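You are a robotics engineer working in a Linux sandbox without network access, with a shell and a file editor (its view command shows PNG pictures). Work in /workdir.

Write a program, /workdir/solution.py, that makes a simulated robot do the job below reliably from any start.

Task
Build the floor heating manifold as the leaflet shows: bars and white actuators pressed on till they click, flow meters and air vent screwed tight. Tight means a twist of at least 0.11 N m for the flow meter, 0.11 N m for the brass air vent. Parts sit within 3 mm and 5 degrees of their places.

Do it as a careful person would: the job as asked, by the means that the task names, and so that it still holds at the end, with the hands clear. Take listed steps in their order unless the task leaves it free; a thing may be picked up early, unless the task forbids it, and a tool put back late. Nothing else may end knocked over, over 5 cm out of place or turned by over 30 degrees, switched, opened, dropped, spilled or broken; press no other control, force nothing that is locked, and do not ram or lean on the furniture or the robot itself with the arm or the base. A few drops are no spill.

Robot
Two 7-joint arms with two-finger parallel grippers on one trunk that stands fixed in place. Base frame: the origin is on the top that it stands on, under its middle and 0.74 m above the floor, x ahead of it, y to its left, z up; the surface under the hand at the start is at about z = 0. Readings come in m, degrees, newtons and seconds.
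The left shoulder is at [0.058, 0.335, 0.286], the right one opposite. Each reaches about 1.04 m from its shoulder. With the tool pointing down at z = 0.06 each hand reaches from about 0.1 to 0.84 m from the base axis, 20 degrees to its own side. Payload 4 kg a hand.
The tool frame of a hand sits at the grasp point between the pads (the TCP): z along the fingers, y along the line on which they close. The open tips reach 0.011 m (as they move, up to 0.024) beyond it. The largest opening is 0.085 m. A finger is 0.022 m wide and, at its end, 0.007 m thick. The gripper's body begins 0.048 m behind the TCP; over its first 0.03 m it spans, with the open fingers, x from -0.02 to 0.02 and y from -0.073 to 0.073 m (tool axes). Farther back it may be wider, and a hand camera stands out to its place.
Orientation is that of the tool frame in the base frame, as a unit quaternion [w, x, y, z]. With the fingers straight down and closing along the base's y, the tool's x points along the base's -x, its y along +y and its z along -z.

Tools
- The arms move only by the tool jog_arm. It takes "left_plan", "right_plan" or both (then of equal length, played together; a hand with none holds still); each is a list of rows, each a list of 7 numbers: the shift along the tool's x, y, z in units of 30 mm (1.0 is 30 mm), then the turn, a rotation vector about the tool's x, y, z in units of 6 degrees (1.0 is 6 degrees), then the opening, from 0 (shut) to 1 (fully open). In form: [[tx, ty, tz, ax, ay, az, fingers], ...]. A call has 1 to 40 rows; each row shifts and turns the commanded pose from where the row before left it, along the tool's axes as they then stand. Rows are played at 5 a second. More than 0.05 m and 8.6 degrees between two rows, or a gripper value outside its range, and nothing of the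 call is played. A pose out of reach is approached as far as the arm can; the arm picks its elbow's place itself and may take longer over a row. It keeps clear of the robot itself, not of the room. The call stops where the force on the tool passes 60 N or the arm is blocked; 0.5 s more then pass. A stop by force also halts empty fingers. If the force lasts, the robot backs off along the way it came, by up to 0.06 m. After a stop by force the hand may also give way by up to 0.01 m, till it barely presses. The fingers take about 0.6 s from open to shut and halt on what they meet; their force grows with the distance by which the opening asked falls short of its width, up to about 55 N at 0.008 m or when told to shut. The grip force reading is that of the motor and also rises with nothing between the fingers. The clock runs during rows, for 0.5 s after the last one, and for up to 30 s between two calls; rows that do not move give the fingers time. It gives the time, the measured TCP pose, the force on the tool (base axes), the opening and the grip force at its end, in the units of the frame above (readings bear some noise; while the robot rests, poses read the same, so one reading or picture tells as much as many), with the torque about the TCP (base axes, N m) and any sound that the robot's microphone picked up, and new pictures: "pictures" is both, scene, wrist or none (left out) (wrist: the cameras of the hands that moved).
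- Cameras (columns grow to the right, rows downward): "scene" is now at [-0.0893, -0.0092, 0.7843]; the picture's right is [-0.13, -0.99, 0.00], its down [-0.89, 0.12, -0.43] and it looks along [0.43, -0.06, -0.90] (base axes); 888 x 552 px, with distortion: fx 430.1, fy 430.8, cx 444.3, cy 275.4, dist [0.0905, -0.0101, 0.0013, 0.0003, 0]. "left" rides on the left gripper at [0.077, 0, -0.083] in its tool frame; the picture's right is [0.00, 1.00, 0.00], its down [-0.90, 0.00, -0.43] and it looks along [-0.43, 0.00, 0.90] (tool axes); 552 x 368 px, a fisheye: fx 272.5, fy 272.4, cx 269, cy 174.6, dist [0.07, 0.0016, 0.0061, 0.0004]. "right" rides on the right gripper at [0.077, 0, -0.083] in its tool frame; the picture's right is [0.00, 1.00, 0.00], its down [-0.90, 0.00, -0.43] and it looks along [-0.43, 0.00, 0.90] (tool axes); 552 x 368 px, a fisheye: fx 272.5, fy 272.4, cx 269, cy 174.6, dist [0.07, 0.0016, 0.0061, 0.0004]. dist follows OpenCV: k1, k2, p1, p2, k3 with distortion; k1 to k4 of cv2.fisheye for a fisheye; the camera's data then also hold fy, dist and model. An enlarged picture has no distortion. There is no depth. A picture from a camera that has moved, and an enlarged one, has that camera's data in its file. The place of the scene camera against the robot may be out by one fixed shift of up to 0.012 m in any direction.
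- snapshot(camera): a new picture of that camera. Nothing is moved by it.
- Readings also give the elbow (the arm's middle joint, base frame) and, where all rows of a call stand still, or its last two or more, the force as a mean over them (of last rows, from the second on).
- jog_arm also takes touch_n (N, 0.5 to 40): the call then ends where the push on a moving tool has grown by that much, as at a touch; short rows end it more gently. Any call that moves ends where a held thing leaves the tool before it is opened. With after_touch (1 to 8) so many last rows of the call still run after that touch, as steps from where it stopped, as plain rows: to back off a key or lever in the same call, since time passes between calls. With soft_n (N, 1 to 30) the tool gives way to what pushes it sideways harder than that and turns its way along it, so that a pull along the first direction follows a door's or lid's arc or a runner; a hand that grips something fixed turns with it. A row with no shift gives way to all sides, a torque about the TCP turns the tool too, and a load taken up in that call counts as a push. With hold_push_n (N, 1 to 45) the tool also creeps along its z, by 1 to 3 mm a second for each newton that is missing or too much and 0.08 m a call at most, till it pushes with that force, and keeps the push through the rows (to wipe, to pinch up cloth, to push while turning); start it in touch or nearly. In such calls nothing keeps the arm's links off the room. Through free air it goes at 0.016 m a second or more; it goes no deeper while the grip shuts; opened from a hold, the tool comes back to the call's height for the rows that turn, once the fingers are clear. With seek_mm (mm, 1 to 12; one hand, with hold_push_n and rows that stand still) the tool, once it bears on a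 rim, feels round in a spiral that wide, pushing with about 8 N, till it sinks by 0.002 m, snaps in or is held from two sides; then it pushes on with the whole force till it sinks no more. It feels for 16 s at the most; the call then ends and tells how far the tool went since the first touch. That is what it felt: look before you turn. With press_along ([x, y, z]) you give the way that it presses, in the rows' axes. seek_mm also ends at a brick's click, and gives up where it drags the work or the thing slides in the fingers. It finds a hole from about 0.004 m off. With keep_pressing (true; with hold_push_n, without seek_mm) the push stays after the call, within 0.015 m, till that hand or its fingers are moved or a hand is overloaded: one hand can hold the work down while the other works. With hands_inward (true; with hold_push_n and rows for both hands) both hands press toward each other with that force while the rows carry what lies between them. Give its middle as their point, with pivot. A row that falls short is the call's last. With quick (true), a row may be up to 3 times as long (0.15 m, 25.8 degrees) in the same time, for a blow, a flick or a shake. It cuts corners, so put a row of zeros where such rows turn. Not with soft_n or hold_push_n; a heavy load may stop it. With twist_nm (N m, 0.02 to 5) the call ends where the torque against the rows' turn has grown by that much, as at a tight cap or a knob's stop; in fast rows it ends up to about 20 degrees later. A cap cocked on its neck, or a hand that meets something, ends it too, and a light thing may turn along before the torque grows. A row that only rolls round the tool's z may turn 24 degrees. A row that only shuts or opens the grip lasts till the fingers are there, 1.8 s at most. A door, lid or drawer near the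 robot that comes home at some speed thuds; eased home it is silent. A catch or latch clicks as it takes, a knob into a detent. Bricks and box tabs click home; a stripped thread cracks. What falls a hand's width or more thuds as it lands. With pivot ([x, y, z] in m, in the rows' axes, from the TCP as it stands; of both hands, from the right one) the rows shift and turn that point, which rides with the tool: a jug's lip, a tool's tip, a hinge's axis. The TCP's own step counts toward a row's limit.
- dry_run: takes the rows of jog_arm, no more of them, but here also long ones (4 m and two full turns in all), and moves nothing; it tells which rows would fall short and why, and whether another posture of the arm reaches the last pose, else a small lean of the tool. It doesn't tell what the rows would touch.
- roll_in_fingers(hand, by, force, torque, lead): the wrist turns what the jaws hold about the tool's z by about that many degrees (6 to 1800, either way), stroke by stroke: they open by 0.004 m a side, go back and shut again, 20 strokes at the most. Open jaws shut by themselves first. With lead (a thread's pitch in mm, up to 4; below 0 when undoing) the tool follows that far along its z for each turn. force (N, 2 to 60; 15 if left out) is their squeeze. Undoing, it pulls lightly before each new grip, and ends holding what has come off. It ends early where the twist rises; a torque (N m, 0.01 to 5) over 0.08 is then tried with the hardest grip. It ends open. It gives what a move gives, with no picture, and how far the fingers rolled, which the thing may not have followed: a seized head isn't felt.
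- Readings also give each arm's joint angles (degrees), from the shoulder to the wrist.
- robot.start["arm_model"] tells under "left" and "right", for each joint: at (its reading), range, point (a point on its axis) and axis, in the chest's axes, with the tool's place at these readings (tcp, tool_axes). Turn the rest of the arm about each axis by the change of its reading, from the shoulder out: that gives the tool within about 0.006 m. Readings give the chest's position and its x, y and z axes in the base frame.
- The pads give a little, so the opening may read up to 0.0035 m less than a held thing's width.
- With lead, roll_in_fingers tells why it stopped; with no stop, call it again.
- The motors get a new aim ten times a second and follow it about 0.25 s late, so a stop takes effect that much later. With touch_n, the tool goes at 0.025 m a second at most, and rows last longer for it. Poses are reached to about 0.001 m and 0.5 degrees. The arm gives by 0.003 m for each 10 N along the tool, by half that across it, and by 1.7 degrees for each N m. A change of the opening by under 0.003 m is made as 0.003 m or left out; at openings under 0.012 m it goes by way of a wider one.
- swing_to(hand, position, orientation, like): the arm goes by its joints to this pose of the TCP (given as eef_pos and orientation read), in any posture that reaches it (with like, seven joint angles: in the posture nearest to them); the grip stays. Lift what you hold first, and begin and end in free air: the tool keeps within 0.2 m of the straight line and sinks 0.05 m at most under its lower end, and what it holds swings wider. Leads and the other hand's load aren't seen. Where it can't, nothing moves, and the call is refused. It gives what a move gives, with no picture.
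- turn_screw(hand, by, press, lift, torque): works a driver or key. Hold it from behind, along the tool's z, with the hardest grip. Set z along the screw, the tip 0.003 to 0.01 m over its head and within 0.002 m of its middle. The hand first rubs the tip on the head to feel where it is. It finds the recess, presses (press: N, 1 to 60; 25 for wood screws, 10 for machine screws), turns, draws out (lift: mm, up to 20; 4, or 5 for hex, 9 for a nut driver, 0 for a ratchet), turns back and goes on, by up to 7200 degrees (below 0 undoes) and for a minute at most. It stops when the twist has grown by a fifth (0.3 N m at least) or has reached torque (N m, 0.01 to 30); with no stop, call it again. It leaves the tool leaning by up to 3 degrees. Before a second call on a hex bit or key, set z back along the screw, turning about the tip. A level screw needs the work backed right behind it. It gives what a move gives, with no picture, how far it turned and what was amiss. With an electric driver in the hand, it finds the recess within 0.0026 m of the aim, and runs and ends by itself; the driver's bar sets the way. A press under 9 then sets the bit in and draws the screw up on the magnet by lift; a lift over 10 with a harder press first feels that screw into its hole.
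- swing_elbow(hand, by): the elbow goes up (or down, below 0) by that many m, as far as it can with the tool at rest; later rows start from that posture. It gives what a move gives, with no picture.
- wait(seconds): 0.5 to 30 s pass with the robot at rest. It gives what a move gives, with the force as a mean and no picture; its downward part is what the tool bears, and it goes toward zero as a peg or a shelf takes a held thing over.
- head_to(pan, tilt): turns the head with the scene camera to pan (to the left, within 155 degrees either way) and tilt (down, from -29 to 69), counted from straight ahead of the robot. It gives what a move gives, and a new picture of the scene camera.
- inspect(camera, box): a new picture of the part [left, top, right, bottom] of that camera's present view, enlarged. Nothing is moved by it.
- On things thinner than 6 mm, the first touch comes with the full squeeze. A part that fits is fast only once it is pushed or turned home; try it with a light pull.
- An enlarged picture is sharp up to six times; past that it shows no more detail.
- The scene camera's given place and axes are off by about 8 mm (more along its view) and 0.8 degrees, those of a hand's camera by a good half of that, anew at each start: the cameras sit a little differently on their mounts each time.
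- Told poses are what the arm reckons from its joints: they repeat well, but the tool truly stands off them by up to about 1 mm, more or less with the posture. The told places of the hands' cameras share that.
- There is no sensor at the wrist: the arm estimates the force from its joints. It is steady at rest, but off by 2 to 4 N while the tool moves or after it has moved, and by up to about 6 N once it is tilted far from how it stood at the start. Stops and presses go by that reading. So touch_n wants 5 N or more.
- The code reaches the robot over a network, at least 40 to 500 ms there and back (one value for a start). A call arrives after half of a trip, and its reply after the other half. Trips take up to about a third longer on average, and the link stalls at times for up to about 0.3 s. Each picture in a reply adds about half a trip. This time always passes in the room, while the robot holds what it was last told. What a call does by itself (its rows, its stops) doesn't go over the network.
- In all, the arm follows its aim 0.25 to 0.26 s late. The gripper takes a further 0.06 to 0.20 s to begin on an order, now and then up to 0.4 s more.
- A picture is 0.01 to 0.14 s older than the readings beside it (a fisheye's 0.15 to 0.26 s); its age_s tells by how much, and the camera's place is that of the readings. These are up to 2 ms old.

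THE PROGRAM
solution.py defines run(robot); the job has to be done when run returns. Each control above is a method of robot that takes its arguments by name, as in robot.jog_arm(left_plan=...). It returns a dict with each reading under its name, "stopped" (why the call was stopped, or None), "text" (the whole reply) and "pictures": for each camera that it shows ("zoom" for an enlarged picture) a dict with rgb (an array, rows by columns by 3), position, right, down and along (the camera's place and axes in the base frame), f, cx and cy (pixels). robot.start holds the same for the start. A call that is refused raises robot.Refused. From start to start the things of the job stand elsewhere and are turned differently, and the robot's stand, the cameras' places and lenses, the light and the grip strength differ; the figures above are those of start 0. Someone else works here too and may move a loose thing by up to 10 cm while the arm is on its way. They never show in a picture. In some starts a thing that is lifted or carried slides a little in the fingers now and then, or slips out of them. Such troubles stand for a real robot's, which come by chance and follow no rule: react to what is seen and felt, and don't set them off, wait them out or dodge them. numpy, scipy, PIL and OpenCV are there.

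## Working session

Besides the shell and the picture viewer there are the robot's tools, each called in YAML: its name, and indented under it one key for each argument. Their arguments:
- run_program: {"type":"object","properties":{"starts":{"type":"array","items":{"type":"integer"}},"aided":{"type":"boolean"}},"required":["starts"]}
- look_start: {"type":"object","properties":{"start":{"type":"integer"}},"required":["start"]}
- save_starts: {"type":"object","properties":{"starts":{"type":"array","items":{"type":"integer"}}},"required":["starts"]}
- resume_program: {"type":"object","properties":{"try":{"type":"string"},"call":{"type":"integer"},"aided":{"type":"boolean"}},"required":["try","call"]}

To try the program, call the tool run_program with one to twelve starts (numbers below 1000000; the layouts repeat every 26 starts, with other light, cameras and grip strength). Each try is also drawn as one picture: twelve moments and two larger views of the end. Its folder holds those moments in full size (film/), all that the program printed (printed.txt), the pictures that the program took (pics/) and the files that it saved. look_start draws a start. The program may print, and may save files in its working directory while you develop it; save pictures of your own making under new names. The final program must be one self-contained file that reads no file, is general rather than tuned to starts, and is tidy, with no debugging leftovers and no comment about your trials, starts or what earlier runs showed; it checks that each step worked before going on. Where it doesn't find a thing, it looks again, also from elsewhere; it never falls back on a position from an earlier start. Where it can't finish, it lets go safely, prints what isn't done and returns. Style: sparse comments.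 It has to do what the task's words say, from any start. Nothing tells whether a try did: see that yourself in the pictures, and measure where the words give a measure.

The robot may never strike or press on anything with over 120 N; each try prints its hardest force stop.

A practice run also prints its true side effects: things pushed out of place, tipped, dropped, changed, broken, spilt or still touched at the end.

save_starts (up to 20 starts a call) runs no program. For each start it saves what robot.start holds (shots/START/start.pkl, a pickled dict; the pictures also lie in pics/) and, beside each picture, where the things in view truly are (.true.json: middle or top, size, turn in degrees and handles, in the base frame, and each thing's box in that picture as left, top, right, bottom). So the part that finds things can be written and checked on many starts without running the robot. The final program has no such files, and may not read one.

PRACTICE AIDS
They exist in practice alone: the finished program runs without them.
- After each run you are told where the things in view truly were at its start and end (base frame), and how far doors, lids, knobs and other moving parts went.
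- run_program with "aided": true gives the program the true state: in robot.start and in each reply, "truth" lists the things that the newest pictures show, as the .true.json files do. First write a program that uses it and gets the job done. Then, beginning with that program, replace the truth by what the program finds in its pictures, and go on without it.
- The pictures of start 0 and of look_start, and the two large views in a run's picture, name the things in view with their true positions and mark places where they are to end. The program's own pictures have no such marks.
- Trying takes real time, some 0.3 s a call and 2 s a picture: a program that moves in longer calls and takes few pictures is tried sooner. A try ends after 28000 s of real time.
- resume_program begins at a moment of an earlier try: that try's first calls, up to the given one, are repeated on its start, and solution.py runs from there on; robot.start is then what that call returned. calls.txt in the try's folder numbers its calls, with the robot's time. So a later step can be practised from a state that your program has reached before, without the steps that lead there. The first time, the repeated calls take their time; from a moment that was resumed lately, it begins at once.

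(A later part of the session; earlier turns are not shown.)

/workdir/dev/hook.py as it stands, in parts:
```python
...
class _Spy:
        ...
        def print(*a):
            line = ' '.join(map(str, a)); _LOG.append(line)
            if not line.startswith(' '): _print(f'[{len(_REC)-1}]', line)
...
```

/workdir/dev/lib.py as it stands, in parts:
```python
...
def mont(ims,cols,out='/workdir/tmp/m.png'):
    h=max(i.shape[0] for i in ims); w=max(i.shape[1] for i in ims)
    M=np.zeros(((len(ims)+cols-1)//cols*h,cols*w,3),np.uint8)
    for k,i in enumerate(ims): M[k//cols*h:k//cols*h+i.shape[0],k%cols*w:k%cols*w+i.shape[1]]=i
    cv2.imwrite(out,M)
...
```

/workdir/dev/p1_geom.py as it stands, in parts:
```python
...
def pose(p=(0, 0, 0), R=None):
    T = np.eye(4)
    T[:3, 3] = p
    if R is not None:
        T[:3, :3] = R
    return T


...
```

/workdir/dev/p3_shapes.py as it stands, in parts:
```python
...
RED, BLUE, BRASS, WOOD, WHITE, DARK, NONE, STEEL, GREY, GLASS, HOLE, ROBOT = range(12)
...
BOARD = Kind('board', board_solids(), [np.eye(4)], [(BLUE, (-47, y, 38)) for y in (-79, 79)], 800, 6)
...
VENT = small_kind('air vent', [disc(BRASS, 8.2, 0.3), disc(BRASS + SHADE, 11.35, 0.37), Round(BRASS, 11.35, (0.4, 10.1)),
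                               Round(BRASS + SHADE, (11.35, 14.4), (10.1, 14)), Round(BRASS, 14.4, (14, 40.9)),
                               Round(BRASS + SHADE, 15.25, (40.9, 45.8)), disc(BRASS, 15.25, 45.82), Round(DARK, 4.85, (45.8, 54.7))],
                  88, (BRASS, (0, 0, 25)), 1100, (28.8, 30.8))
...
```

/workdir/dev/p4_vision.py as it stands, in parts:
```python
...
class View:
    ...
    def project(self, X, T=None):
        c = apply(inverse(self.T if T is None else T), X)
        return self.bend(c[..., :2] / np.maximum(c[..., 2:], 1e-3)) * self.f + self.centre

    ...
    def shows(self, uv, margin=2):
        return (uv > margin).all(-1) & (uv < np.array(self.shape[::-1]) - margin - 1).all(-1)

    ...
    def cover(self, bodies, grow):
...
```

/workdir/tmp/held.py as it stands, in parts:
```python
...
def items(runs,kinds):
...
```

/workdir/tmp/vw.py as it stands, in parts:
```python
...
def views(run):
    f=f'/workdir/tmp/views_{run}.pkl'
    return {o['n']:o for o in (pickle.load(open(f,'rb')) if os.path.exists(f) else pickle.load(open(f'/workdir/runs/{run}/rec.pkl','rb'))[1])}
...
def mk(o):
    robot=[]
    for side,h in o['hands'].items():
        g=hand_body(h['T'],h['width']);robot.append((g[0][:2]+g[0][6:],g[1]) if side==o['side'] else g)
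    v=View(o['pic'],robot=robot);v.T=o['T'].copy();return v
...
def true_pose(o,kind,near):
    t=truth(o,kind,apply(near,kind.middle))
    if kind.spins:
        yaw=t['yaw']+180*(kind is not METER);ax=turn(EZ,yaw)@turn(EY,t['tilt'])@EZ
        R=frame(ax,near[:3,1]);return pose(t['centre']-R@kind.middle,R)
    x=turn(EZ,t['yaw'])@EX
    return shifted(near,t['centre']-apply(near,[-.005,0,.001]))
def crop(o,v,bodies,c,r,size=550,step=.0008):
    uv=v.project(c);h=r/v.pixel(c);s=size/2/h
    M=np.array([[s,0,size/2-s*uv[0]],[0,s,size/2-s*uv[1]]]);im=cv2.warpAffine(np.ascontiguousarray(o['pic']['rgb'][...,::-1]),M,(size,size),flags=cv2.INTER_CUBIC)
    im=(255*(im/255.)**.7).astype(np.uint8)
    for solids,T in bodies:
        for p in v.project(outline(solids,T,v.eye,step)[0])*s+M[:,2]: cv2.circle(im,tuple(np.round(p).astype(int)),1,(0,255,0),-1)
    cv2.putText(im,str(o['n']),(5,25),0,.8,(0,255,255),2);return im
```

```bash
cd /workdir && grep -v "^        \|refit_board\|observe $\|stopped in row" runs/018_start9/log.txt | sed -n 17,62p | cut -c1-175; echo ------; grep -v "travel\|refit_board\|observe $\|stopped in row" runs/018_start11/log.txt | sed -n 4,62p | cut -c1-150
```

```text
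  [42] 132s cpu 0.0 travel left [324.1 153.7 258.8] z [ 1.5 -1.4 -9.8] q [ 25.  -3.  -6. 121.  -4.  51.  17.] cost 0.17 n 434
  [45] 152s cpu 0.0 travel left [323.9 157.9 259.4] z [ 1.5 -1.4 -9.8] q [ 25.  -4.  -5. 121.  -4.  51.  18.] cost 0.02 n 438
  [48] 170s cpu 0.0 travel left [324.  157.9 259.3] z [ 1.5 -1.4 -9.8] q [ 25.  -4.  -5. 121.  -4.  51.  18.] cost 0.02 n 438
  [51] 189s cpu 0.0 travel left [324.  157.8 259.3] z [ 1.5 -1.4 -9.8] q [ 25.  -4.  -5. 121.  -4.  51.  18.] cost 0.02 n 438
  [54] 206s cpu 0.0 travel left [324.  157.9 259.3] z [ 1.5 -1.4 -9.8] q [ 25.  -4.  -5. 121.  -4.  51.  18.] cost 0.02 n 438
  [57] 227s cpu 0.0 travel left [400.2 320.1 659.9] z [ 7.1 -0.  -7.1] q [  6. -18.   1.  70.   4.  83.  -4.] cost 0.00 n 1
  [59] 242s cpu 0.0 travel left [324.2 154.6 258.8] z [ 1.5 -1.4 -9.8] q [ 25.  -3.  -5. 121.  -4.  51.  17.] cost 0.17 n 434
  [62] 262s cpu 0.0 travel left [323.7 157.9 259.5] z [ 1.5 -1.5 -9.8] q [ 25.  -4.  -5. 121.  -4.  51.  18.] cost 0.02 n 438
  [65] 278s cpu 0.0 travel left [324.5 157.9 259.2] z [ 1.5 -1.4 -9.8] q [ 25.  -4.  -5. 121.  -4.  51.  18.] cost 0.02 n 438
  [68] 295s cpu 0.0 travel left [323.6 158.1 259.3] z [ 1.5 -1.4 -9.8] q [ 25.  -4.  -5. 121.  -4.  51.  18.] cost 0.02 n 438
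  [71] 312s cpu 0.0 travel left [323.6 158.1 259.3] z [ 1.5 -1.4 -9.8] q [ 25.  -4.  -5. 121.  -4.  51.  18.] cost 0.02 n 438
  [74] 334s cpu 0.0 travel left [400.  321.  660.4] z [ 7.1  0.  -7.1] q [  5. -18.   1.  70.   4.  83.  -4.] cost 0.00 n 1
  [75] 337s cpu 0.0 travel right [ 248.8 -631.   302. ] z [-0.  -2.1 -9.8] q [-46.   1.   6. 108.   8.  62. -42.] cost 0.19 n 670
  [77] 343s cpu 0.0 travel right [ 398.5 -319.2  660.5] z [ 7.  -0.  -7.1] q [  4. -17.  -0.  69.   3.  84.  -3.] cost 0.00 n 1
  [78] 346s cpu 0.0 travel left [323.8 158.1 259.3] z [ 1.4 -1.4 -9.8] q [ 25.  -4.  -5. 121.  -4.  52.  18.] cost 0.17 n 438
  [81] 364s cpu 0.0 travel left [324.2 158.2 259.7] z [ 1.4 -1.4 -9.8] q [ 25.  -4.  -5. 121.  -4.  52.  18.] cost 0.02 n 438
  [84] 381s cpu 0.0 travel left [324.2 158.2 259.7] z [ 1.4 -1.4 -9.8] q [ 25.  -4.  -5. 121.  -4.  52.  18.] cost 0.02 n 438
  [87] 396s cpu 0.0 travel left [324.2 158.2 259.7] z [ 1.4 -1.4 -9.8] q [ 25.  -4.  -5. 121.  -4.  52.  18.] cost 0.02 n 438
  [90] 414s cpu 0.0 travel left [324.2 158.2 259.7] z [ 1.4 -1.4 -9.8] q [ 25.  -4.  -5. 121.  -4.  52.  18.] cost 0.02 n 438
  [93] 434s cpu 0.0 travel left [192.5 311.7 304.3] z [ 2.1  0.  -9.8] q [ 16. -35.   0. 129.   4.  74. -16.] cost 0.16 n 228
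  [95] 442s cpu 0.0 travel left [326.5 156.8 259. ] z [ 1.5 -1.5 -9.8] q [ 29.  -3.  -0. 121.  -4.  51.  18.] cost 0.11 n 439
  [98] 459s cpu 0.0 travel left [324.3 158.1 259.5] z [ 1.5 -1.5 -9.8] q [ 29.  -4.  -0. 121.  -4.  51.  18.] cost 0.00 n 438
  [101] 476s cpu 0.0 travel left [324.2 158.  259.5] z [ 1.5 -1.5 -9.8] q [ 29.  -4.  -0. 121.  -4.  51.  18.] cost 0.00 n 438
  [104] 492s cpu 0.0 travel left [324.3 158.  259.5] z [ 1.5 -1.5 -9.8] q [ 29.  -4.  -0. 121.  -4.  51.  18.] cost 0.00 n 438
  [107] 508s cpu 0.0 travel left [324.3 158.  259.5] z [ 1.5 -1.5 -9.8] q [ 29.  -4.  -0. 121.  -4.  51.  18.] cost 0.00 n 438
  [110] 528s cpu 0.0 travel left [399.8 321.2 660.8] z [ 7.1 -0.  -7. ] q [  5. -18.   1.  70.   3.  82.  -4.] cost 0.00 n 1
  [113] 538s cpu 0.1 travel right [ 158.  -438.   302.4] z [-2.  -0.  -9.8] q [ -35.  -15.   -1.  121.    7.   84. -147.] cost 0.48 n 277
  [117] 556s cpu 0.1 travel right [ 398.9 -319.7  659.8] z [ 7.1  0.  -7.1] q [  5. -18.   0.  70.   3.  83.  -4.] cost 0.00 n 1
  [119] 562s cpu 0.0 travel left [140.6 101.4 303.5] z [-1.4 -1.5 -9.8] q [ 51. -11.  -3. 118. -13.  71.  85.] cost 0.30 n 265
  [121] 570s cpu 0.0 travel left [364.6 174.8 259.5] z [ 0.  -2.1 -9.8] q [ 18.   5.   2. 112. -14.  60.  80.] cost 0.13 n 438
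  [124] 588s cpu 0.0 travel left [365.2 174.5 259.6] z [ 0.  -2.1 -9.8] q [ 18.   5.   2. 112. -14.  60.  80.] cost 0.02 n 438
  [127] 603s cpu 0.0 travel left [365.2 174.5 259.7] z [ 0.  -2.1 -9.8] q [ 18.   5.   2. 112. -14.  60.  80.] cost 0.02 n 438
  [130] 621s cpu 0.0 travel left [365.2 174.5 259.6] z [ 0.  -2.1 -9.8] q [ 18.   5.   2. 112. -14.  60.  80.] cost 0.02 n 438
  [133] 642s cpu 0.0 travel left [365.2 174.5 259.6] z [ 0.  -2.1 -9.8] q [ 18.   5.   2. 112. -14.  60.  80.] cost 0.02 n 438
  [137] 665s cpu 0.0 travel left [400.1 320.9 660.6] z [ 7.1 -0.  -7.1] q [  3. -18.  -0.  70.   2.  83.  -3.] cost 0.00 n 1
  [138] 668s cpu 0.0 travel right [ 241.1 -190.1  302. ] z [ 2.1  0.  -9.8] q [ 52. -17.   1. 122.  11.  67. -54.] cost 0.18 n 547
  [140] 680s cpu 0.0 travel right [ 399.8 -319.8  659.9] z [ 7.   0.  -7.1] q [  4. -17.   0.  70.   3.  83.  -4.] cost 0.00 n 1
  [141] 683s cpu 0.0 travel left [323.8 159.  258.8] z [ 1.5 -1.4 -9.8] q [ 23.  -4.  -7. 121.  -4.  51.  18.] cost 0.17 n 438
  [144] 696s cpu 0.0 travel left [323.3 158.1 259.3] z [ 1.5 -1.5 -9.8] q [ 23.  -4.  -7. 121.  -4.  51.  18.] cost 0.03 n 438
  [147] 711s cpu 0.0 travel left [324.2 158.1 259.2] z [ 1.5 -1.5 -9.8] q [ 23.  -4.  -7. 121.  -4.  51.  18.] cost 0.02 n 438
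  [150] 725s cpu 0.0 travel left [324.2 158.1 259.2] z [ 1.5 -1.5 -9.8] q [ 23.  -4.  -7. 121.  -4.  51.  18.] cost 0.02 n 438
  [153] 740s cpu 0.0 travel left [324.1 158.1 259.2] z [ 1.5 -1.5 -9.8] q [ 23.  -4.  -7. 121.  -4.  51.  18.] cost 0.02 n 438
  [156] 756s cpu 0.0 travel left [400.1 320.7 660.8] z [ 7.1 -0.1 -7.1] q [  5. -18.   1.  70.   3.  83.  -3.] cost 0.00 n 1
  [157] 759s cpu 0.0 travel right [ 457.8 -599.3  302.3] z [ 1.5 -1.4 -9.8] q [-31.  16.   2.  90.   2.  62. -13.] cost 0.12 n 661
  [159] 764s cpu 0.0 travel right [ 398.7 -319.9  660.6] z [ 7.1  0.  -7.1] q [  4. -18.   0.  70.   3.  83.  -3.] cost 0.00 n 1
  [160] 767s cpu 0.0 travel left [324.1 157.4 259.4] z [ 1.5 -1.5 -9.8] q [ 24.  -4.  -6. 121.  -5.  51.  18.] cost 0.17 n 438
------
        red bar 0.67  [423.5 328.4  17.1] err [ 4.6  2.5 -1. ] tilt 80.0/80
        blue bar 0.50  [ 406.7 -384.1   30.1] err [-2.3  0.9 -0. ] tilt 0.0/0
        flow meter 0.81  [208.1 328.2  11.5] err [ 3.1  2.2 -0.5] tilt 97.5/98
        flow meter 0.80  [197.1 392.6  11.5] err [ 3.1  2.6 -0.5] tilt 97.5/98
        flow meter 0.58  [334.4 156.3  11.5] err [ 2.4  0.3 -0.5] tilt 97.5/98
        air vent 0.70  [131.  187.6  14.7] err [ 1.   0.6 -0.3] tilt 88.0/88
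        actuator 0.63  [ 275.5 -420.    20. ] err [-2.5  1.   0. ] tilt 90.0/90
        actuator 0.50  [ 164.5 -166.8   20. ] err [-0.5  0.2  0. ] tilt 90.0/90
  [36] 98s cpu 26.4 set_up scene [  3.4   2.4 -10.4] [-0.1  0.4 -0. ]
        red bar 0.92 close [418.5 326.8  17.1] err [-0.4  0.9 -1. ] tilt 80.0/80
  [45] 130s cpu 0.3 approach red bar err [-0.7  0.7 -1. ] tilt 80.0/80 F [-0.5  1.2 -1.2]
  [47] 134s cpu 1.5 grip left w 30.1 p [25.  -0.  13.2] axis [57.3 -0.  -0. ]
  [49] build FAILED the red bar slipped out of the fingers
red bar: the red bar slipped out of the fingers
        red bar 0.89  [420.7 338.7  17.1] err [ 0.8  0.8 -1. ] tilt 80.0/80
        red bar 0.92 close [419.3 338.9  17.1] err [-0.6  1.  -1. ] tilt 80.0/80
  [60] 162s cpu 0.3 approach red bar err [-0.8  1.5 -1. ] tilt 80.0/80 F [ 1.8  1.  -1.8]
  [62] 167s cpu 1.5 grip left w 30.1 p [25.   0.  13.2] axis [57.3  0.  -0. ]
  [65] 169s cpu 0.6 check_held left w 30.1 p [24.6 -0.2 13.6] axis [57.3 -0.3  0.9] score 0.91 err [-0.8  1.7 -0.6] tilt 79.7/80
  [67] 180s cpu 0.6 check_held left w 30.1 p [25.1 -0.  12.6] axis [57.3 -0.1 -0. ] score 0.91 err [-0.2  0.4  0.7] tilt 29.7/30
  [72] 186s cpu 1.1 check_held left w 30.1 p [25.1 -0.1 13.1] axis [57.3 -0.  -0.1] score 0.90 err [-1.1 -0.1  0.4] tilt 29.9/30
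  [79] 201s cpu 8.1 hand_over right w 30.1 p [-28.   0.   8.] axis [57.3 -0.   0. ] at [392.5 159.8 138.4]
  [82] 208s cpu 0.6 check_held right w 30.1 p [-27.1  -0.2   6.6] axis [57.3 -0.   0.3] score 0.87 err [0.1 0.4 0.4] tilt 0.4/0
  [84] 210s cpu 0.7 check_held right w 30.1 p [-27.2  -0.2   6.3] axis [57.3  0.1  0.7] score 0.90 err [ 0.5 -0.1  0.8] tilt 0.3/0
  [86] 214s cpu 1.6 set_on right over seat [0.2 0.4 1.4] F [-0.2  2.3 -3. ] q [  41.   31.    2.  121.   -2.   28. -128.]
      [87] jog_arm heard: snap
  [88] 218s cpu 0.0 press z 49.8
  [90] 220s cpu 27.3 build ======== red bar DONE rolled 0
        blue bar 0.86  [ 409.4 -384.1   30.1] err [ 0.4  0.9 -0. ] tilt 0.0/0
        blue bar 0.81  [ 409.5 -384.9   30.1] err [ 0.5  0.1 -0. ] tilt 0.0/0
        blue bar 0.85  [ 409.8 -384.5   30.1] err [ 0.8  0.5 -0. ] tilt 0.0/0
        blue bar 0.82  [ 409.8 -384.6   30.1] err [ 0.8  0.4 -0. ] tilt 0.0/0
        blue bar 0.86  [ 409.7 -384.5   30.1] err [ 0.7  0.5 -0. ] tilt 0.0/0
        blue bar 0.82  [ 409.7 -384.6   30.1] err [ 0.7  0.4 -0. ] tilt 0.0/0
        blue bar 0.86  [ 409.7 -384.5   30.1] err [ 0.7  0.5 -0. ] tilt 0.0/0
        blue bar 0.82  [ 409.7 -384.5   30.1] err [ 0.7  0.5 -0. ] tilt 0.0/0
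        blue bar 0.86  [ 409.7 -384.5   30.1] err [ 0.7  0.5 -0. ] tilt 0.0/0
        blue bar 0.82  [ 409.7 -384.6   30.1] err [ 0.7  0.4 -0. ] tilt 0.0/0
        blue bar 0.50  [ 406.7 -384.1   30.2] err [-2.3  0.9  0. ] tilt 0.0/0
        flow meter 0.82  [208.1 328.3  11.5] err [ 3.1  2.3 -0.5] tilt 97.5/98
        flow meter 0.79  [197.  392.6  11.5] err [ 3.   2.6 -0.5] tilt 97.5/98
        flow meter 0.59  [334.5 156.4  11.5] err [ 2.5  0.4 -0.5] tilt 97.5/98
        air vent 0.71  [131.1 187.6  14.7] err [ 1.1  0.6 -0.3] tilt 88.0/88
        actuator 0.64  [ 275.5 -420.1   20. ] err [-2.5  0.9  0. ] tilt 90.0/90
        actuator 0.49  [ 164.5 -166.8   20. ] err [-0.5  0.2  0. ] tilt 90.0/90
        blue bar 0.84  [ 410.  -385.1   30.1] err [ 1.  -0.1 -0. ] tilt 0.0/0
        actuator 0.59  [ 278.  -421.6   20. ] err [ 0.  -0.6  0. ] tilt 90.0/90
        blue bar 0.80  [ 409.5 -385.2   30.1] err [ 0.5 -0.2 -0. ] tilt 0.0/0
        actuator 0.55  [ 277.8 -421.5   20. ] err [-0.2 -0.5 -0. ] tilt 90.0/90
        blue bar 0.84  [ 409.6 -385.    30.1] err [ 0.6 -0.  -0. ] tilt 0.0/0
        actuator 0.62  [ 277.9 -421.3   20. ] err [-0.1 -0.3  0. ] tilt 90.0/90
        blue bar 0.81  [ 409.9 -385.    30.1] err [ 0.9 -0.  -0. ] tilt 0.0/0
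        actuator 0.54  [ 278.1 -421.3   20. ] err [ 0.1 -0.3  0. ] tilt 90.0/90
        blue bar 0.84  [ 409.6 -385.    30.1] err [ 0.6 -0.  -0. ] tilt 0.0/0
        actuator 0.62  [ 277.8 -421.2   20. ] err [-0.2 -0.2  0. ] tilt 90.0/90
        blue bar 0.80  [ 409.7 -384.9   30.1] err [ 0.7  0.1 -0. ] tilt 0.0/0
        actuator 0.54  [ 277.8 -421.2   20. ] err [-0.2 -0.2  0. ] tilt 90.0/90
        blue bar 0.84  [ 409.6 -385.    30.1] err [ 0.6 -0.  -0. ] tilt 0.0/0
        actuator 0.61  [ 277.8 -421.3   20. ] err [-0.2 -0.3  0. ] tilt 90.0/90
```

```bash
cd /workdir && f(){ grep -v "^        \|refit_board\|observe $\|stopped in row" runs/$1/log.txt | grep -B$3 -A$4 -m1 "\[$2\].*FAILED" | cut -c1-185; echo; }; f 018_start9 939 7 0; f 018_start9 978 5 0; f 018_start15 742 6 0; f 018_start15 781 6 0; f 018_start6 360 6 3; f 018_start14 404 5 8; f 018_start13 386 3 0; f 018_start15 423 3 0
```

```text
  [925] 4478s cpu 0.0 travel right [ 241.9 -190.1  302.5] z [ 2.1  0.  -9.8] q [ 52. -17.   1. 122.  11.  67. -54.] cost 0.18 n 547
  [928] 4484s cpu 0.1 travel right [ 540.5 -597.4  302.2] z [-1.5 -1.4 -9.8] q [ -23.   38.    0.   54.   11.   92. -112.] cost 0.26 n 661
  [931] 4493s cpu 0.0 travel right [ 399.5 -319.4  659.6] z [ 7.  -0.  -7.1] q [  5. -18.   0.  70.   4.  83.  -4.] cost 0.00 n 1
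  [932] 4495s cpu 0.0 travel left [442.4 211.7 303. ] z [ 2.  -0.  -9.8] q [ 16.   6.  -5. 102.   5.  61. -22.] cost 0.11 n 429
  [934] 4499s cpu 0.0 travel left [400.2 321.2 660.4] z [ 7.1 -0.  -7. ] q [  5. -18.   1.  70.   3.  83.  -3.] cost 0.00 n 1
  [936] 4505s cpu 0.1 travel right [  40.9 -646.6  302. ] z [-1.5 -1.5 -9.8] q [-80.  -4.   5. 112.  11.  64. -55.] cost 0.31 n 618
  [939] 4512s cpu 0.0 travel right [ 399.  -319.7  660.2] z [ 7.1  0.  -7.1] q [  4. -18.  -0.  70.   3.  83.  -3.] cost 0.00 n 1
  [939] travel FAILED no way was found for the left hand

  [968] 4601s cpu 0.0 travel right [ 399.6 -319.6  660.5] z [ 7.1 -0.  -7.1] q [  4. -18.  -0.  70.   3.  83.  -3.] cost 0.00 n 1
  [970] 4608s cpu 0.0 travel left [500.6 268.  303.7] z [ 0.  -2.1 -9.8] q [ -1.  19.   0.  86. -13.  76.  94.] cost 0.52 n 429
  [973] 4616s cpu 0.0 travel left [400.3 321.  660.7] z [ 7.1 -0.  -7. ] q [  3. -18.   0.  70.   2.  83.  -2.] cost 0.00 n 1
  [975] 4622s cpu 0.1 travel right [  58.6 -687.9  302.1] z [-2.1  0.  -9.8] q [ -76.    9.    5.   99.   12.   75. -103.] cost 0.64 n 618
  [978] 4631s cpu 0.0 travel right [ 399.5 -319.8  660.3] z [ 7.1 -0.  -7.1] q [  4. -18.  -0.  70.   3.  83.  -3.] cost 0.00 n 1
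  [978] travel FAILED no way was found for the left hand

  [732] 2134s cpu 0.0 travel right [ 441.3 -633.2  302. ] z [ 2.1  0.  -9.8] q [-44.  19.   1.  86.  -9.  67.  47.] cost 0.28 n 682
  [734] 2139s cpu 0.0 travel right [ 400.7 -321.   660.1] z [ 7.1 -0.1 -7. ] q [  3. -18.  -0.  70.   3.  82.  -3.] cost 0.00 n 1
  [735] 2141s cpu 0.0 travel left [442.7 216.3 302.8] z [ 2.1 -0.  -9.8] q [ 15.   6.  -5. 103.   5.  60. -22.] cost 0.32 n 412
  [737] 2145s cpu 0.0 travel left [399.6 319.8 660.2] z [ 7.1 -0.  -7. ] q [  4. -18.   0.  70.   3.  82.  -3.] cost 0.00 n 1
  [739] 2152s cpu 0.1 travel right [   0.1 -624.2  302.4] z [ 0.  -2.1 -9.8] q [-103.   -8.    2.  116.   -4.   60.   16.] cost 0.53 n 616
  [742] 2160s cpu 0.1 travel right [ 399.8 -320.6  660.1] z [ 7.1  0.  -7. ] q [  3. -18.  -0.  70.   2.  83.  -3.] cost 0.00 n 1
  [742] travel FAILED no way was found for the left hand

  [772] 2257s cpu 0.1 travel right [164.4 302.  133.6] z [-4.   0.2 -9.2] q [ 70.  60.   0.  46. -23.  83. -69.] cost 7.98 n 89
  [776] 2261s cpu 0.3 approach actuator err [-2.2  0.   0. ] tilt 90.0/90 F [ 1.2 -1.9 -1.1]
  [778] 2266s cpu 2.7 grip right w 52.1 p [-4.  26.2 13.5] axis [  0.  -57.3  -0. ]
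      [779] jog_arm right hand out of reach, approached as far as the arm can: row 2 (row 2: the arm would meet the robot's body; short by 0.015 m and 0.0 degrees)
      [780] jog_arm right hand out of reach, approached as far as the arm can: row 1 (row 1: the arm would meet the robot's body; short by 0.011 m and 1.0 degrees)
      [781] jog_arm right hand out of reach, approached as far as the arm can: row 1 (row 1: the arm would meet the robot's body; short by 0.011 m and 1.0 degrees)
  [781] build FAILED the right hand did not get through: out of reach

      [355] roll_in_fingers fingers rolled: 720.0
      [356] roll_in_fingers fingers rolled: 442.0 stopped: the twist at the wrist rose to the torque asked for
  [356] 1130s cpu 0.0 tighten [ 341.4 -276.7  120.4] q [  70.   40.   87.  133.  -49.   56. -124.]
      [358] jog_arm right hand out of reach, approached as far as the arm can: row 13 (row 13: joint 6, 7 at its end (1 is at the shoulder); short by 0.004 m and 4.0 degrees)
      [359] jog_arm right hand out of reach, approached as far as the arm can: row 1 (row 1: joint 6, 7 at its end (1 is at the shoulder); short by 0.005 m and 6.0 degrees)
      [360] jog_arm right hand out of reach, approached as far as the arm can: row 1 (row 1: joint 6, 7 at its end (1 is at the shoulder); short by 0.005 m and 6.0 degrees)
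  [360] build FAILED the right hand did not get through: out of reach
air vent: the right hand did not get through: out of reach
  [360] 1136s cpu 0.0 build ======== air vent DONE rolled 1162.0
  [362] 1144s cpu 0.0 travel right [ 450.8 -442.1  154.6] z [-1.5 -1.5 -9.8] q [  -8.   28.    0.  101.   11.   58. -133.] cost 0.46 n 628

  [397] 1227s cpu 0.4 check_held right w 39.1 p [12.  -0.3 10.4] axis [-57.3  -0.    1.1] score 0.29 err [-0.5 -0.  18.8] tilt 91.5/140
  [398] 1236s cpu 0.0 travel right [ 340.2 -231.4  139.8] z [-0.   8.7 -4.9] q [-31.  42.   1. 129. -55.  66.  -8.] cost 1.90 n 2
  [399] 1236s cpu 0.4 check_held right w 39.1 p [11.3 -0.8 11.2] axis [-57.3   0.    0.9] score 0.31 err [  2.  -15.   10.1] tilt 30.2/79
  [401] 1242s cpu 0.0 travel left [ 340.8 -174.8  214.7] z [-0.  -5.  -8.7] q [ 36.  29. -22.  97. -14.  32.  47.] cost 0.61 n 90
  [404] 1243s cpu 0.8 check_held right w 39.1 p [ 5.1 -0.6 17.6] axis [-57.3  -0.5   2.2] score 0.40 err [ 2.1 -5.7 12.1] tilt 31.5/79
  [404] hand_over FAILED the actuator has slid in the fingers
  [404] build FAILED the actuator has slid in the fingers
actuator: the actuator has slid in the fingers
  [406] 1245s cpu 0.4 check_held right w 39.1 p [ 4.2 -0.4 18.2] axis [-57.3  -0.5   1.6] score 0.37 err [ 1.8 -5.9 12.7] tilt 30.8/79
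  [407] 1252s cpu 0.0 travel left [399.9 320.5 660.1] z [ 7.1 -0.  -7.1] q [  4. -18.   0.  70.   3.  83.  -3.] cost 0.00 n 1
  [408] 1254s cpu 0.0 travel right [ 339.7 -230.7  139.5] z [-3.7  7.9 -4.9] q [-21.  46.  -0. 112. -39.  78. -16.] cost 1.60 n 2
  [409] 1254s cpu 0.4 check_held right w 39.1 p [ 3.9 -0.2 18.5] axis [-57.3  -0.5  -0.1] score 0.38 err [ 3.4 -5.3 12.9] tilt 29.1/79
  [411] 1259s cpu 0.1 travel left [ 311.7 -172.2  218.1] z [ 2.1 -4.4 -8.7] q [ 62.  22.  -1. 104.  -2.  24.   3.] cost 0.92 n 75
  [414] 1260s cpu 0.9 check_held right w 39.1 p [ 3.1 -0.1 17.6] axis [-55.   -0.6  16.2] score 0.52 err [ 1.2 -0.4  9.7] tilt 45.6/79

  [374] 1315s cpu 0.0 travel right [ 211.6 -316.7  154.5] z [-1.4  1.5 -9.8] q [ 12.   0.  22. 142.  -9.  48. 152.] cost 1.14 n 373
  [378] 1329s cpu 0.0 travel right [ 399.3 -319.4  659.8] z [ 7.1 -0.  -7.1] q [  2. -18.  -1.  70.   2.  83.  -2.] cost 0.00 n 1
  [382] 1341s cpu 0.1 travel left [ 183.6 -264.3  140.4] z [-3.2 -0.4 -9.5] q [ 68.  52.  -3.  60. -17.  74. 148.] cost 3.28 n 66
  [386] approach FAILED the actuator is not where it was

  [414] 1285s cpu 0.1 travel right [ 400.7 -320.7  659.8] z [ 7.1  0.  -7.1] q [  4. -18.   0.  70.   2.  83.  -3.] cost 0.00 n 1
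  [416] 1291s cpu 0.1 travel left [282.6  66.8 147.3] z [ 2.1 -0.  -9.8] q [ 58.  15.  -1. 126.  19.  35. -74.] cost 0.25 n 513
  [419] 1298s cpu 0.0 travel left [345.   85.4 138.4] z [  0.   -0.3 -10. ] q [  42.   21.    4.  116.   -4.   42. -126.] cost 0.85 n 278
  [423] approach FAILED the air vent is not where it was
```

```bash
cd /workdir && export OPENBLAS_NUM_THREADS=1 && cat tmp/sh.py; grep -v "^        \|refit_board\|observe $\|stopped in row" runs/018_start14/log.txt | awk '/\[38[5-9]\]/{f=1} f' | sed -n '1,7p;22,30p' | cut -c1-170; python3 tmp/sh.py 018_start14:397 018_start14:399 018_start14:403 018_start14:404 018_start14:413 018_start14:414
```

```text
exec(open('/workdir/tmp/vw.py').read())
ims=[];C={}
for a in sys.argv[1:]:
    r,n=a.split(':');n=int(n)
    if r not in C: C={r:views(r)}
    o=dict(C[r][n]);o['pic']=dict(o['pic'],rgb=cv2.imdecode(o['pic']['rgb'],1));v=mk(o)
    h=[h for h in o['hands'].values() if h['kind']][0];k=KIND[h['kind']];T=h['T']@h['held']
    ims.append(crop(o,v,[(k.solids,T)],apply(T,k.middle),k.size+.012,420,.0015))
mont(ims,3)
  [385] 1209s cpu 0.0 travel right [ 352.1 -300.7  153.7] z [-0.   2.1 -9.8] q [ -9.  13.  -3. 127. -16.  43. 109.] cost 0.42 n 608
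  [388] 1216s cpu 0.0 travel right [ 357.8 -230.4  139.6] z [ -0.  -0. -10.] q [ 18.  16.  -0. 124.   0.  40.  47.] cost 1.12 n 473
  [392] 1219s cpu 0.2 approach actuator err [ 0.7 -0.8  0. ] tilt 90.0/90 F [0.  1.7 0.6]
  [394] 1224s cpu 1.9 grip right w 39.7 p [12.   0.  10.1] axis [-57.3  -0.    0. ]
  [397] 1227s cpu 0.4 check_held right w 39.1 p [12.  -0.3 10.4] axis [-57.3  -0.    1.1] score 0.29 err [-0.5 -0.  18.8] tilt 91.5/140
  [398] 1236s cpu 0.0 travel right [ 340.2 -231.4  139.8] z [-0.   8.7 -4.9] q [-31.  42.   1. 129. -55.  66.  -8.] cost 1.90 n 2
  [399] 1236s cpu 0.4 check_held right w 39.1 p [11.3 -0.8 11.2] axis [-57.3   0.    0.9] score 0.31 err [  2.  -15.   10.1] tilt 30.2/79
  [416] 1266s cpu 0.0 travel left [399.2 320.4 660.5] z [ 7.1  0.  -7.1] q [  5. -18.   0.  70.   3.  83.  -4.] cost 0.00 n 1
  [417] 1270s cpu 0.0 travel right [ 373.  -264.2  147.8] z [-1.8  1.8 -9.7] q [  5.  22.   5. 116. -15.  54. -35.] cost -1.40 n 705
  [422] 1278s cpu 1.3 put_down [ 373.4 -265.7  147.8]
  [424] 1284s cpu 0.0 travel right [ 339.4 -172.1  153.8] z [-0.  -2.1 -9.8] q [  40.   19.    2.  117.   11.   52. -135.] cost 0.44 n 599
  [427] 1295s cpu 0.0 travel right [ 399.5 -320.2  659.7] z [ 7.1  0.  -7. ] q [  5. -18.   1.  70.   3.  82.  -4.] cost 0.00 n 1
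  [430] 1302s cpu 0.0 travel left [ 359.1 -264.3  139.9] z [ -0.    0.1 -10. ] q [ 63.  58.  -2.  42.   2.  80. -20.] cost 1.14 n 307
  [434] 1305s cpu 0.2 approach actuator err [-0.8  0.6 -0. ] tilt 90.0/90 F [-0.3  0.2  0.2]
  [436] 1310s cpu 1.7 grip left w 39.7 p [12.   0.  10.1] axis [-57.3  -0.    0. ]
  [439] 1312s cpu 0.3 check_held left w 39.7 p [12.4  0.1  8.9] axis [-57.3  -0.3  -0.1] score 0.58 err [-0.1  0.5  0.8] tilt 90.4/90
```

View /workdir/tmp/m.png

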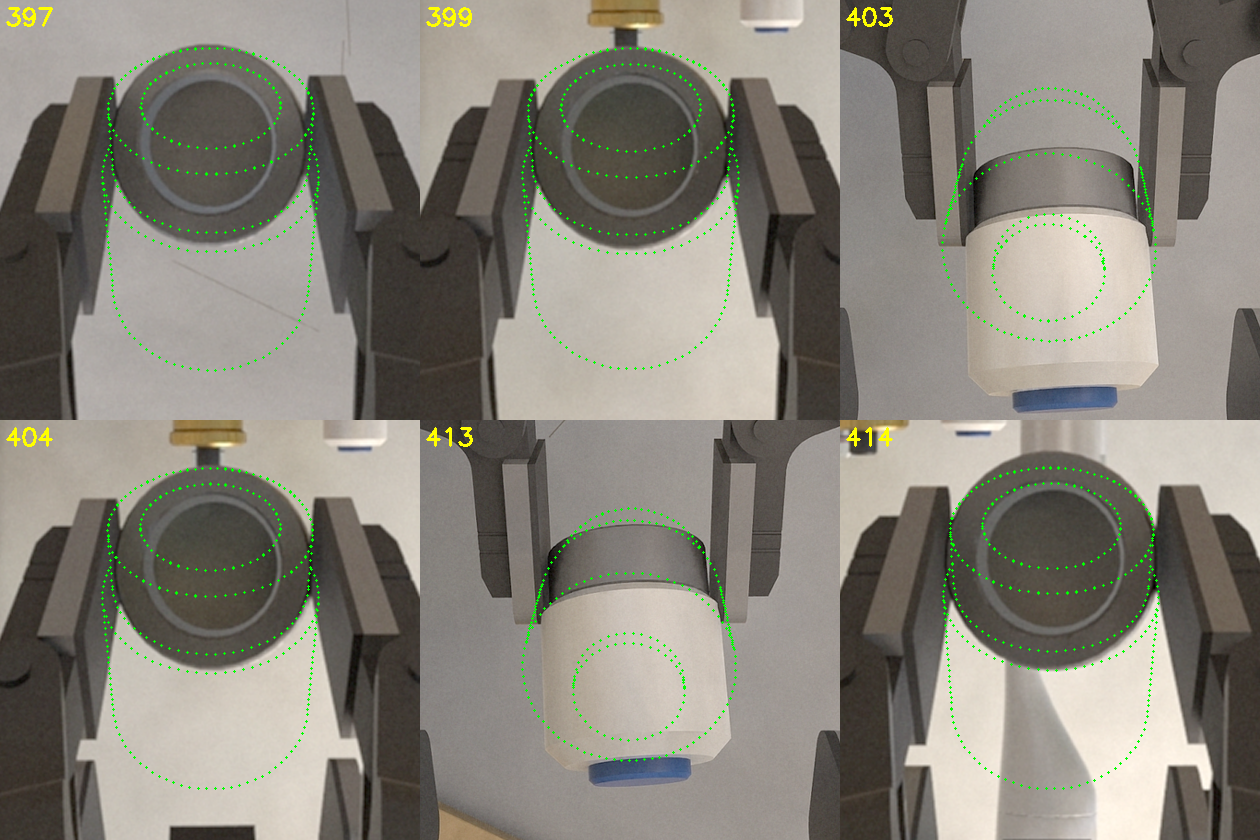

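```bash
cd /workdir && export OPENBLAS_NUM_THREADS=1 && cat > tmp/hs.py <<'E'
import re,glob,sys,numpy as np
rows=[]
for d in sorted(glob.glob(f'/workdir/runs/{sys.argv[1]}*')):
    for m in re.finditer(r'\[(\d+)\].*check_held (\w+) w ([\d.]+) p \[(.*?)\] axis \[(.*?)\] score ([-\d.]+) err \[(.*?)\] tilt ([\d.]+)/(\d+)',open(d+'/log.txt').read()):
        w=float(m[3]);e=np.linalg.norm(np.array(m[7].split(),float));rows.append((d[-11:],int(m[1]),w,float(m[6]),e,abs(float(m[8])-int(m[9]))))
for name,lo,hi in (('meter16',10,20),('meter25',20,26.5),('vent/bar',26.5,34),('act',34,45),('end',45,70)):
    r=[x for x in rows if lo<x[2]<=hi]
    if not r: continue
    good=[x for x in r if x[4]<3 and x[5]<3];print(name,len(r),'good scores pct',np.percentile([x[3] for x in good],[0,2,10,50]).round(2))
    for x in r:
        if x not in good: print('   ',x[0],x[1],x[2],'score',x[3],'err %.1f tilt %.1f'%x[4:])
E
python3 tmp/hs.py 018
cat > tmp/vt.py <<'E'
exec(open('/workdir/tmp/vw.py').read())
ims=[]
for run in ('018_start12','018_start9'):
    V=views(run);k=0
    for n,o in V.items():
        if o['by'] in('set_up','look_over','find') and o['fitted'] in (0,5) and o['board'] is not None:
            c=[t for t in o['truth'] if 'vent' in t['name']]
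            if not c or (o['fitted']==0 and k>0): continue
            o=dict(o,pic=dict(o['pic'],rgb=cv2.imdecode(o['pic']['rgb'],1)));v=mk(o);p=np.array(c[0]['centre'])
            if not v.shows(v.project(p),20): continue
            a=crop(o,v,[],p,.06,300);o2=dict(o,pic=dict(rgb=np.dstack([(v.colours[BRASS]*255).astype(np.uint8)]*3)));ims+=[a,crop(o2,v,[],p,.06,300)];k+=1
            if k==4: break
mont(ims,4)
E
python3 tmp/vt.py
```

```text
meter16 61 good scores pct [0.67 0.68 0.69 0.76]
meter25 102 good scores pct [0.78 0.81 0.83 0.89]
    018_start12 262 24.7 score 0.87 err 1.3 tilt 3.3
vent/bar 142 good scores pct [0.58 0.61 0.67 0.86]
    018_start10 153 30.0 score 0.87 err 1.8 tilt 3.6
    018_start10 155 30.0 score 0.86 err 1.7 tilt 3.6
    018_start11 849 30.1 score 0.68 err 4.8 tilt 0.4
    018_start11 851 30.1 score 0.68 err 4.9 tilt 2.4
    018_start15 458 30.4 score 0.73 err 3.4 tilt 0.7
    /018_start6 346 30.8 score 0.65 err 3.2 tilt 0.3
    /018_start9 1070 30.0 score 0.67 err 3.5 tilt 1.6
act 141 good scores pct [0.29 0.34 0.43 0.54]
    018_start13 344 39.1 score 0.5 err 1.6 tilt 6.3
    018_start13 351 39.1 score 0.39 err 1.2 tilt 5.4
    018_start14 397 39.1 score 0.29 err 18.8 tilt 48.5
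    018_start14 399 39.1 score 0.31 err 18.2 tilt 48.8
    018_start14 404 39.1 score 0.4 err 13.5 tilt 47.5
    018_start14 406 39.1 score 0.37 err 14.1 tilt 48.2
    018_start14 409 39.1 score 0.38 err 14.4 tilt 49.9
    018_start14 414 39.1 score 0.52 err 9.8 tilt 33.4
    018_start15 530 39.1 score 0.46 err 5.2 tilt 12.1
    018_start15 534 39.1 score 0.53 err 3.0 tilt 8.1
end 2 good scores pct [0.49 0.5  0.53 0.68]
```

View /workdir/tmp/m.png

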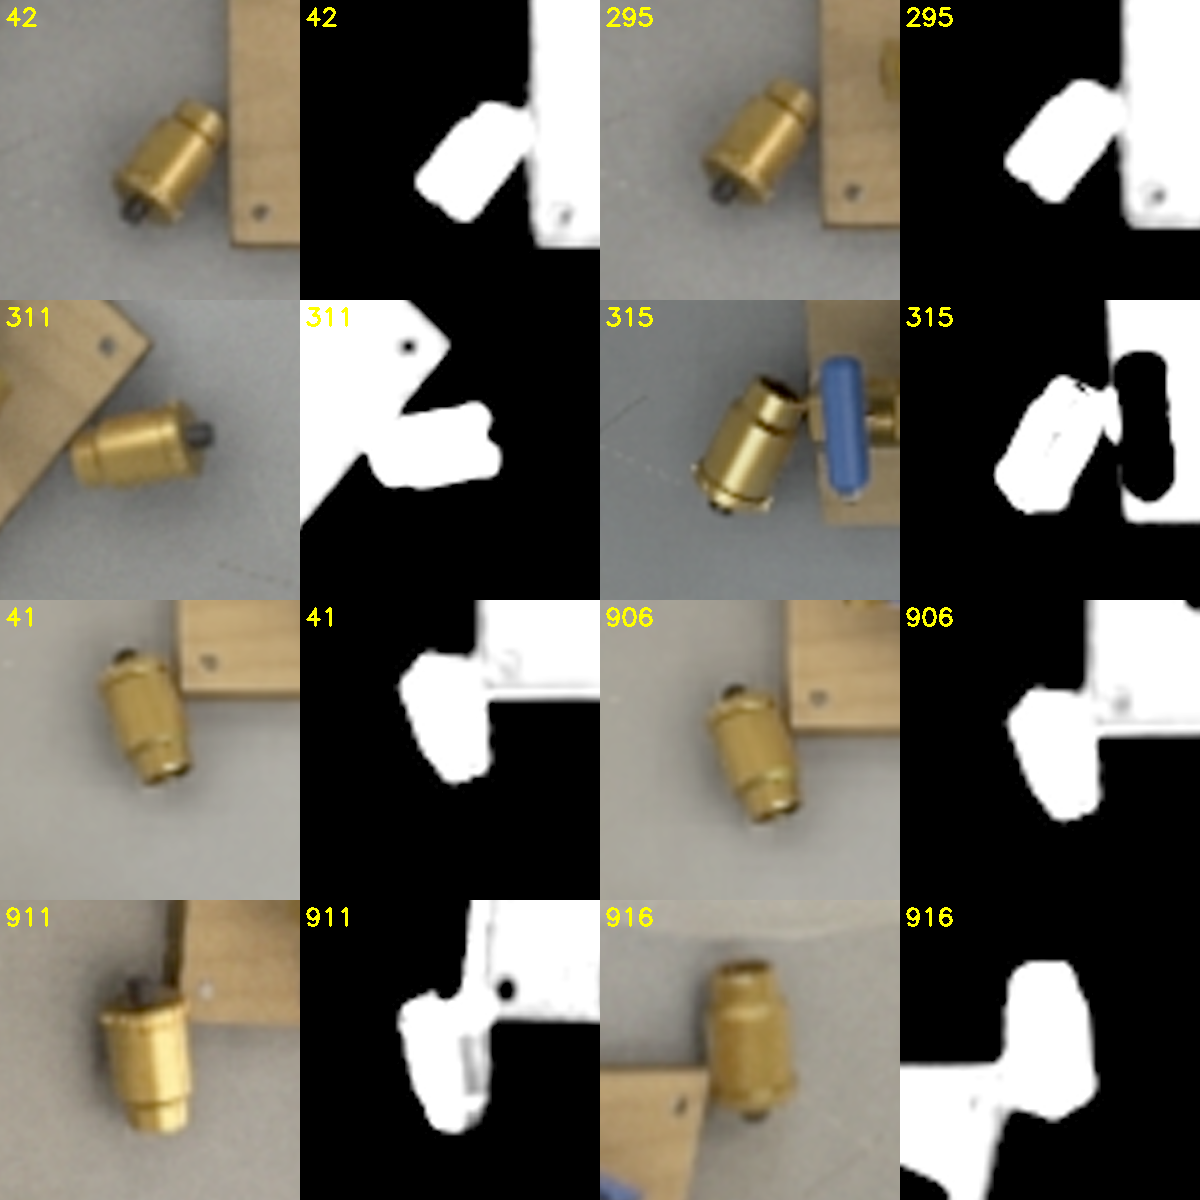

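```bash
cd /workdir && export OPENBLAS_NUM_THREADS=1 && cat > tmp/hue.py <<'E'
exec(open('/workdir/tmp/vw.py').read())
for run in sorted(glob.glob('/workdir/runs/018_*')):
    V=views(run.split('/')[-1]);done=set()
    for n,o in V.items():
        if o['board'] is None or o['by'] not in('set_up','find','calibrate','look_over') or o['side'] in done or n<30: continue
        c=[t for t in o['truth'] if 'vent' in t['name'] and t['centre'][2]<.03]
        if not c: continue
        o=dict(o,pic=dict(o['pic'],rgb=cv2.imdecode(o['pic']['rgb'],1)));v=mk(o)
        T=true_pose(o,VENT,pose(c[0]['centre']));pm=v.cover([(BOARD.solids[:1],o['board'])],0)&~v.cover([(BOARD.solids[1:],o['board'])],.002)&(v.colours[BRASS]>.5);vm=v.cover([(VENT.solids,T)],-.003)&(v.colours[BRASS]>.5)
        if pm.sum()<2000 or vm.sum()<100: continue
        h,s,val=cv2.split(cv2.cvtColor(v.rgb,cv2.COLOR_RGB2HSV));done.add(o['side'])
        print(run[-7:],n,o['side'],'wood h',np.percentile(h[pm],[5,50,90,98]).round(1),'s',np.percentile(s[pm],[5,50,95]).round(2)*100,'| vent h',np.percentile(h[vm],[5,20,50,95]).round(1),'s',np.percentile(s[vm],[10,50,90]).round(2)*100)
E
python3 tmp/hue.py
```

```text
start10 35 right wood h [34.  35.3 36.3 36.9] s [42. 44. 47.] | vent h [35.1 37.2 39.3 40.6] s [53. 61. 90.]
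start10 38 None wood h [32.6 33.6 34.4 35.4] s [38. 43. 51.] | vent h [35.  37.2 39.6 42.9] s [35. 44. 62.]
start10 40 left wood h [33.1 34.8 36.2 37.8] s [41. 44. 48.] | vent h [37.2 38.4 39.8 42.1] s [50. 63. 67.]
start11 36 None wood h [35.3 36.8 37.5 37.9] s [36. 42. 46.] | vent h [37.9 39.  39.8 41.3] s [46. 58. 62.]
start11 52 left wood h [34.8 35.7 36.4 37. ] s [37. 39. 49.] | vent h [29.8 36.7 40.6 47.1] s [38. 50. 90.]
start11 147 right wood h [34.7 36.7 37.6 38.4] s [38. 44. 47.] | vent h [35.4 37.6 38.7 41.3] s [47. 60. 66.]
start12 39 right wood h [34.1 35.2 36.  36.5] s [41. 43. 46.] | vent h [30.6 37.5 39.4 40.7] s [53. 60. 73.]
start12 42 None wood h [32.9 34.2 35.1 35.8] s [38. 43. 47.] | vent h [36.7 37.9 38.9 40.1] s [42. 58. 67.]
start12 44 left wood h [33.5 34.8 35.8 37. ] s [42. 44. 48.] | vent h [36.4 38.6 39.7 47.4] s [43. 63. 68.]
start13 31 right wood h [34.3 35.6 36.7 37.4] s [38. 40. 44.] | vent h [37.6 38.8 40.  41.1] s [57. 61. 65.]
start13 39 None wood h [31.9 33.4 34.6 36.1] s [37. 44. 51.] | vent h [35.8 37.8 39.7 43.1] s [43. 55. 66.]
start13 41 left wood h [34.1 35.  36.3 37.7] s [41. 44. 50.] | vent h [38.1 39.2 40.1 45.3] s [50. 63. 70.]
start14 31 right wood h [34.  35.5 36.8 37.5] s [40. 43. 46.] | vent h [36.4 38.4 40.3 42.4] s [54. 59. 72.]
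start14 39 None wood h [32.9 34.9 36.3 37.1] s [39. 45. 48.] | vent h [33.7 36.7 39.6 42.5] s [44. 58. 70.]
start14 293 left wood h [32.5 34.7 36.6 38.1] s [37. 44. 55.] | vent h [28.  35.2 38.2 44. ] s [42. 62. 79.]
start15 36 right wood h [33.6 35.  36.1 36.7] s [40. 43. 47.] | vent h [36.7 39.  40.2 41.6] s [52. 60. 67.]
start15 39 None wood h [31.6 32.8 33.7 34.2] s [36. 43. 46.] | vent h [37.  39.1 41.6 46.3] s [35. 51. 67.]
start15 348 left wood h [33.5 35.1 37.7 40.6] s [37. 43. 56.] | vent h [39.3 39.8 40.5 47. ] s [41. 61. 65.]
start16 42 None wood h [33.9 35.2 36.4 36.8] s [38. 43. 46.] | vent h [39.2 39.8 41.3 43.6] s [46. 56. 68.]
start16 318 left wood h [33.5 35.4 37.8 39.9] s [41. 46. 48.] | vent h [37.9 38.8 39.6 41.1] s [60. 63. 65.]
_start3 36 right wood h [34.1 36.3 37.7 38.4] s [39. 42. 44.] | vent h [34.4 37.3 39.4 41.5] s [52. 60. 88.]
_start3 39 None wood h [33.6 34.8 35.9 36.3] s [36. 42. 45.] | vent h [38.8 40.3 42.9 52.8] s [35. 51. 64.]
_start3 41 left wood h [34.1 35.7 36.9 37.4] s [41. 43. 46.] | vent h [37.3 39.  40.3 45.8] s [50. 60. 67.]
_start6 38 right wood h [34.7 36.7 37.5 37.9] s [39. 42. 45.] | vent h [37.  38.4 39.3 40.7] s [54. 62. 65.]
_start6 41 None wood h [34.2 36.  37.1 37.6] s [36. 41. 44.] | vent h [36.3 38.5 39.5 41.1] s [39. 57. 61.]
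_start6 218 left wood h [34.3 36.3 37.9 38.7] s [40. 43. 47.] | vent h [36.1 38.  39.  41.3] s [42. 63. 67.]
_start9 38 right wood h [34.4 36.8 37.8 38.3] s [39. 42. 46.] | vent h [35.2 36.4 39.9 53.8] s [40. 58. 69.]
_start9 41 None wood h [33.7 35.7 36.5 37.2] s [37. 43. 53.] | vent h [35.9 39.  40.1 42.2] s [45. 57. 62.]
_start9 43 left wood h [33.9 36.5 38.  38.7] s [40. 43. 49.] | vent h [35.8 39.3 41.5 50.5] s [41. 60. 69.]
```

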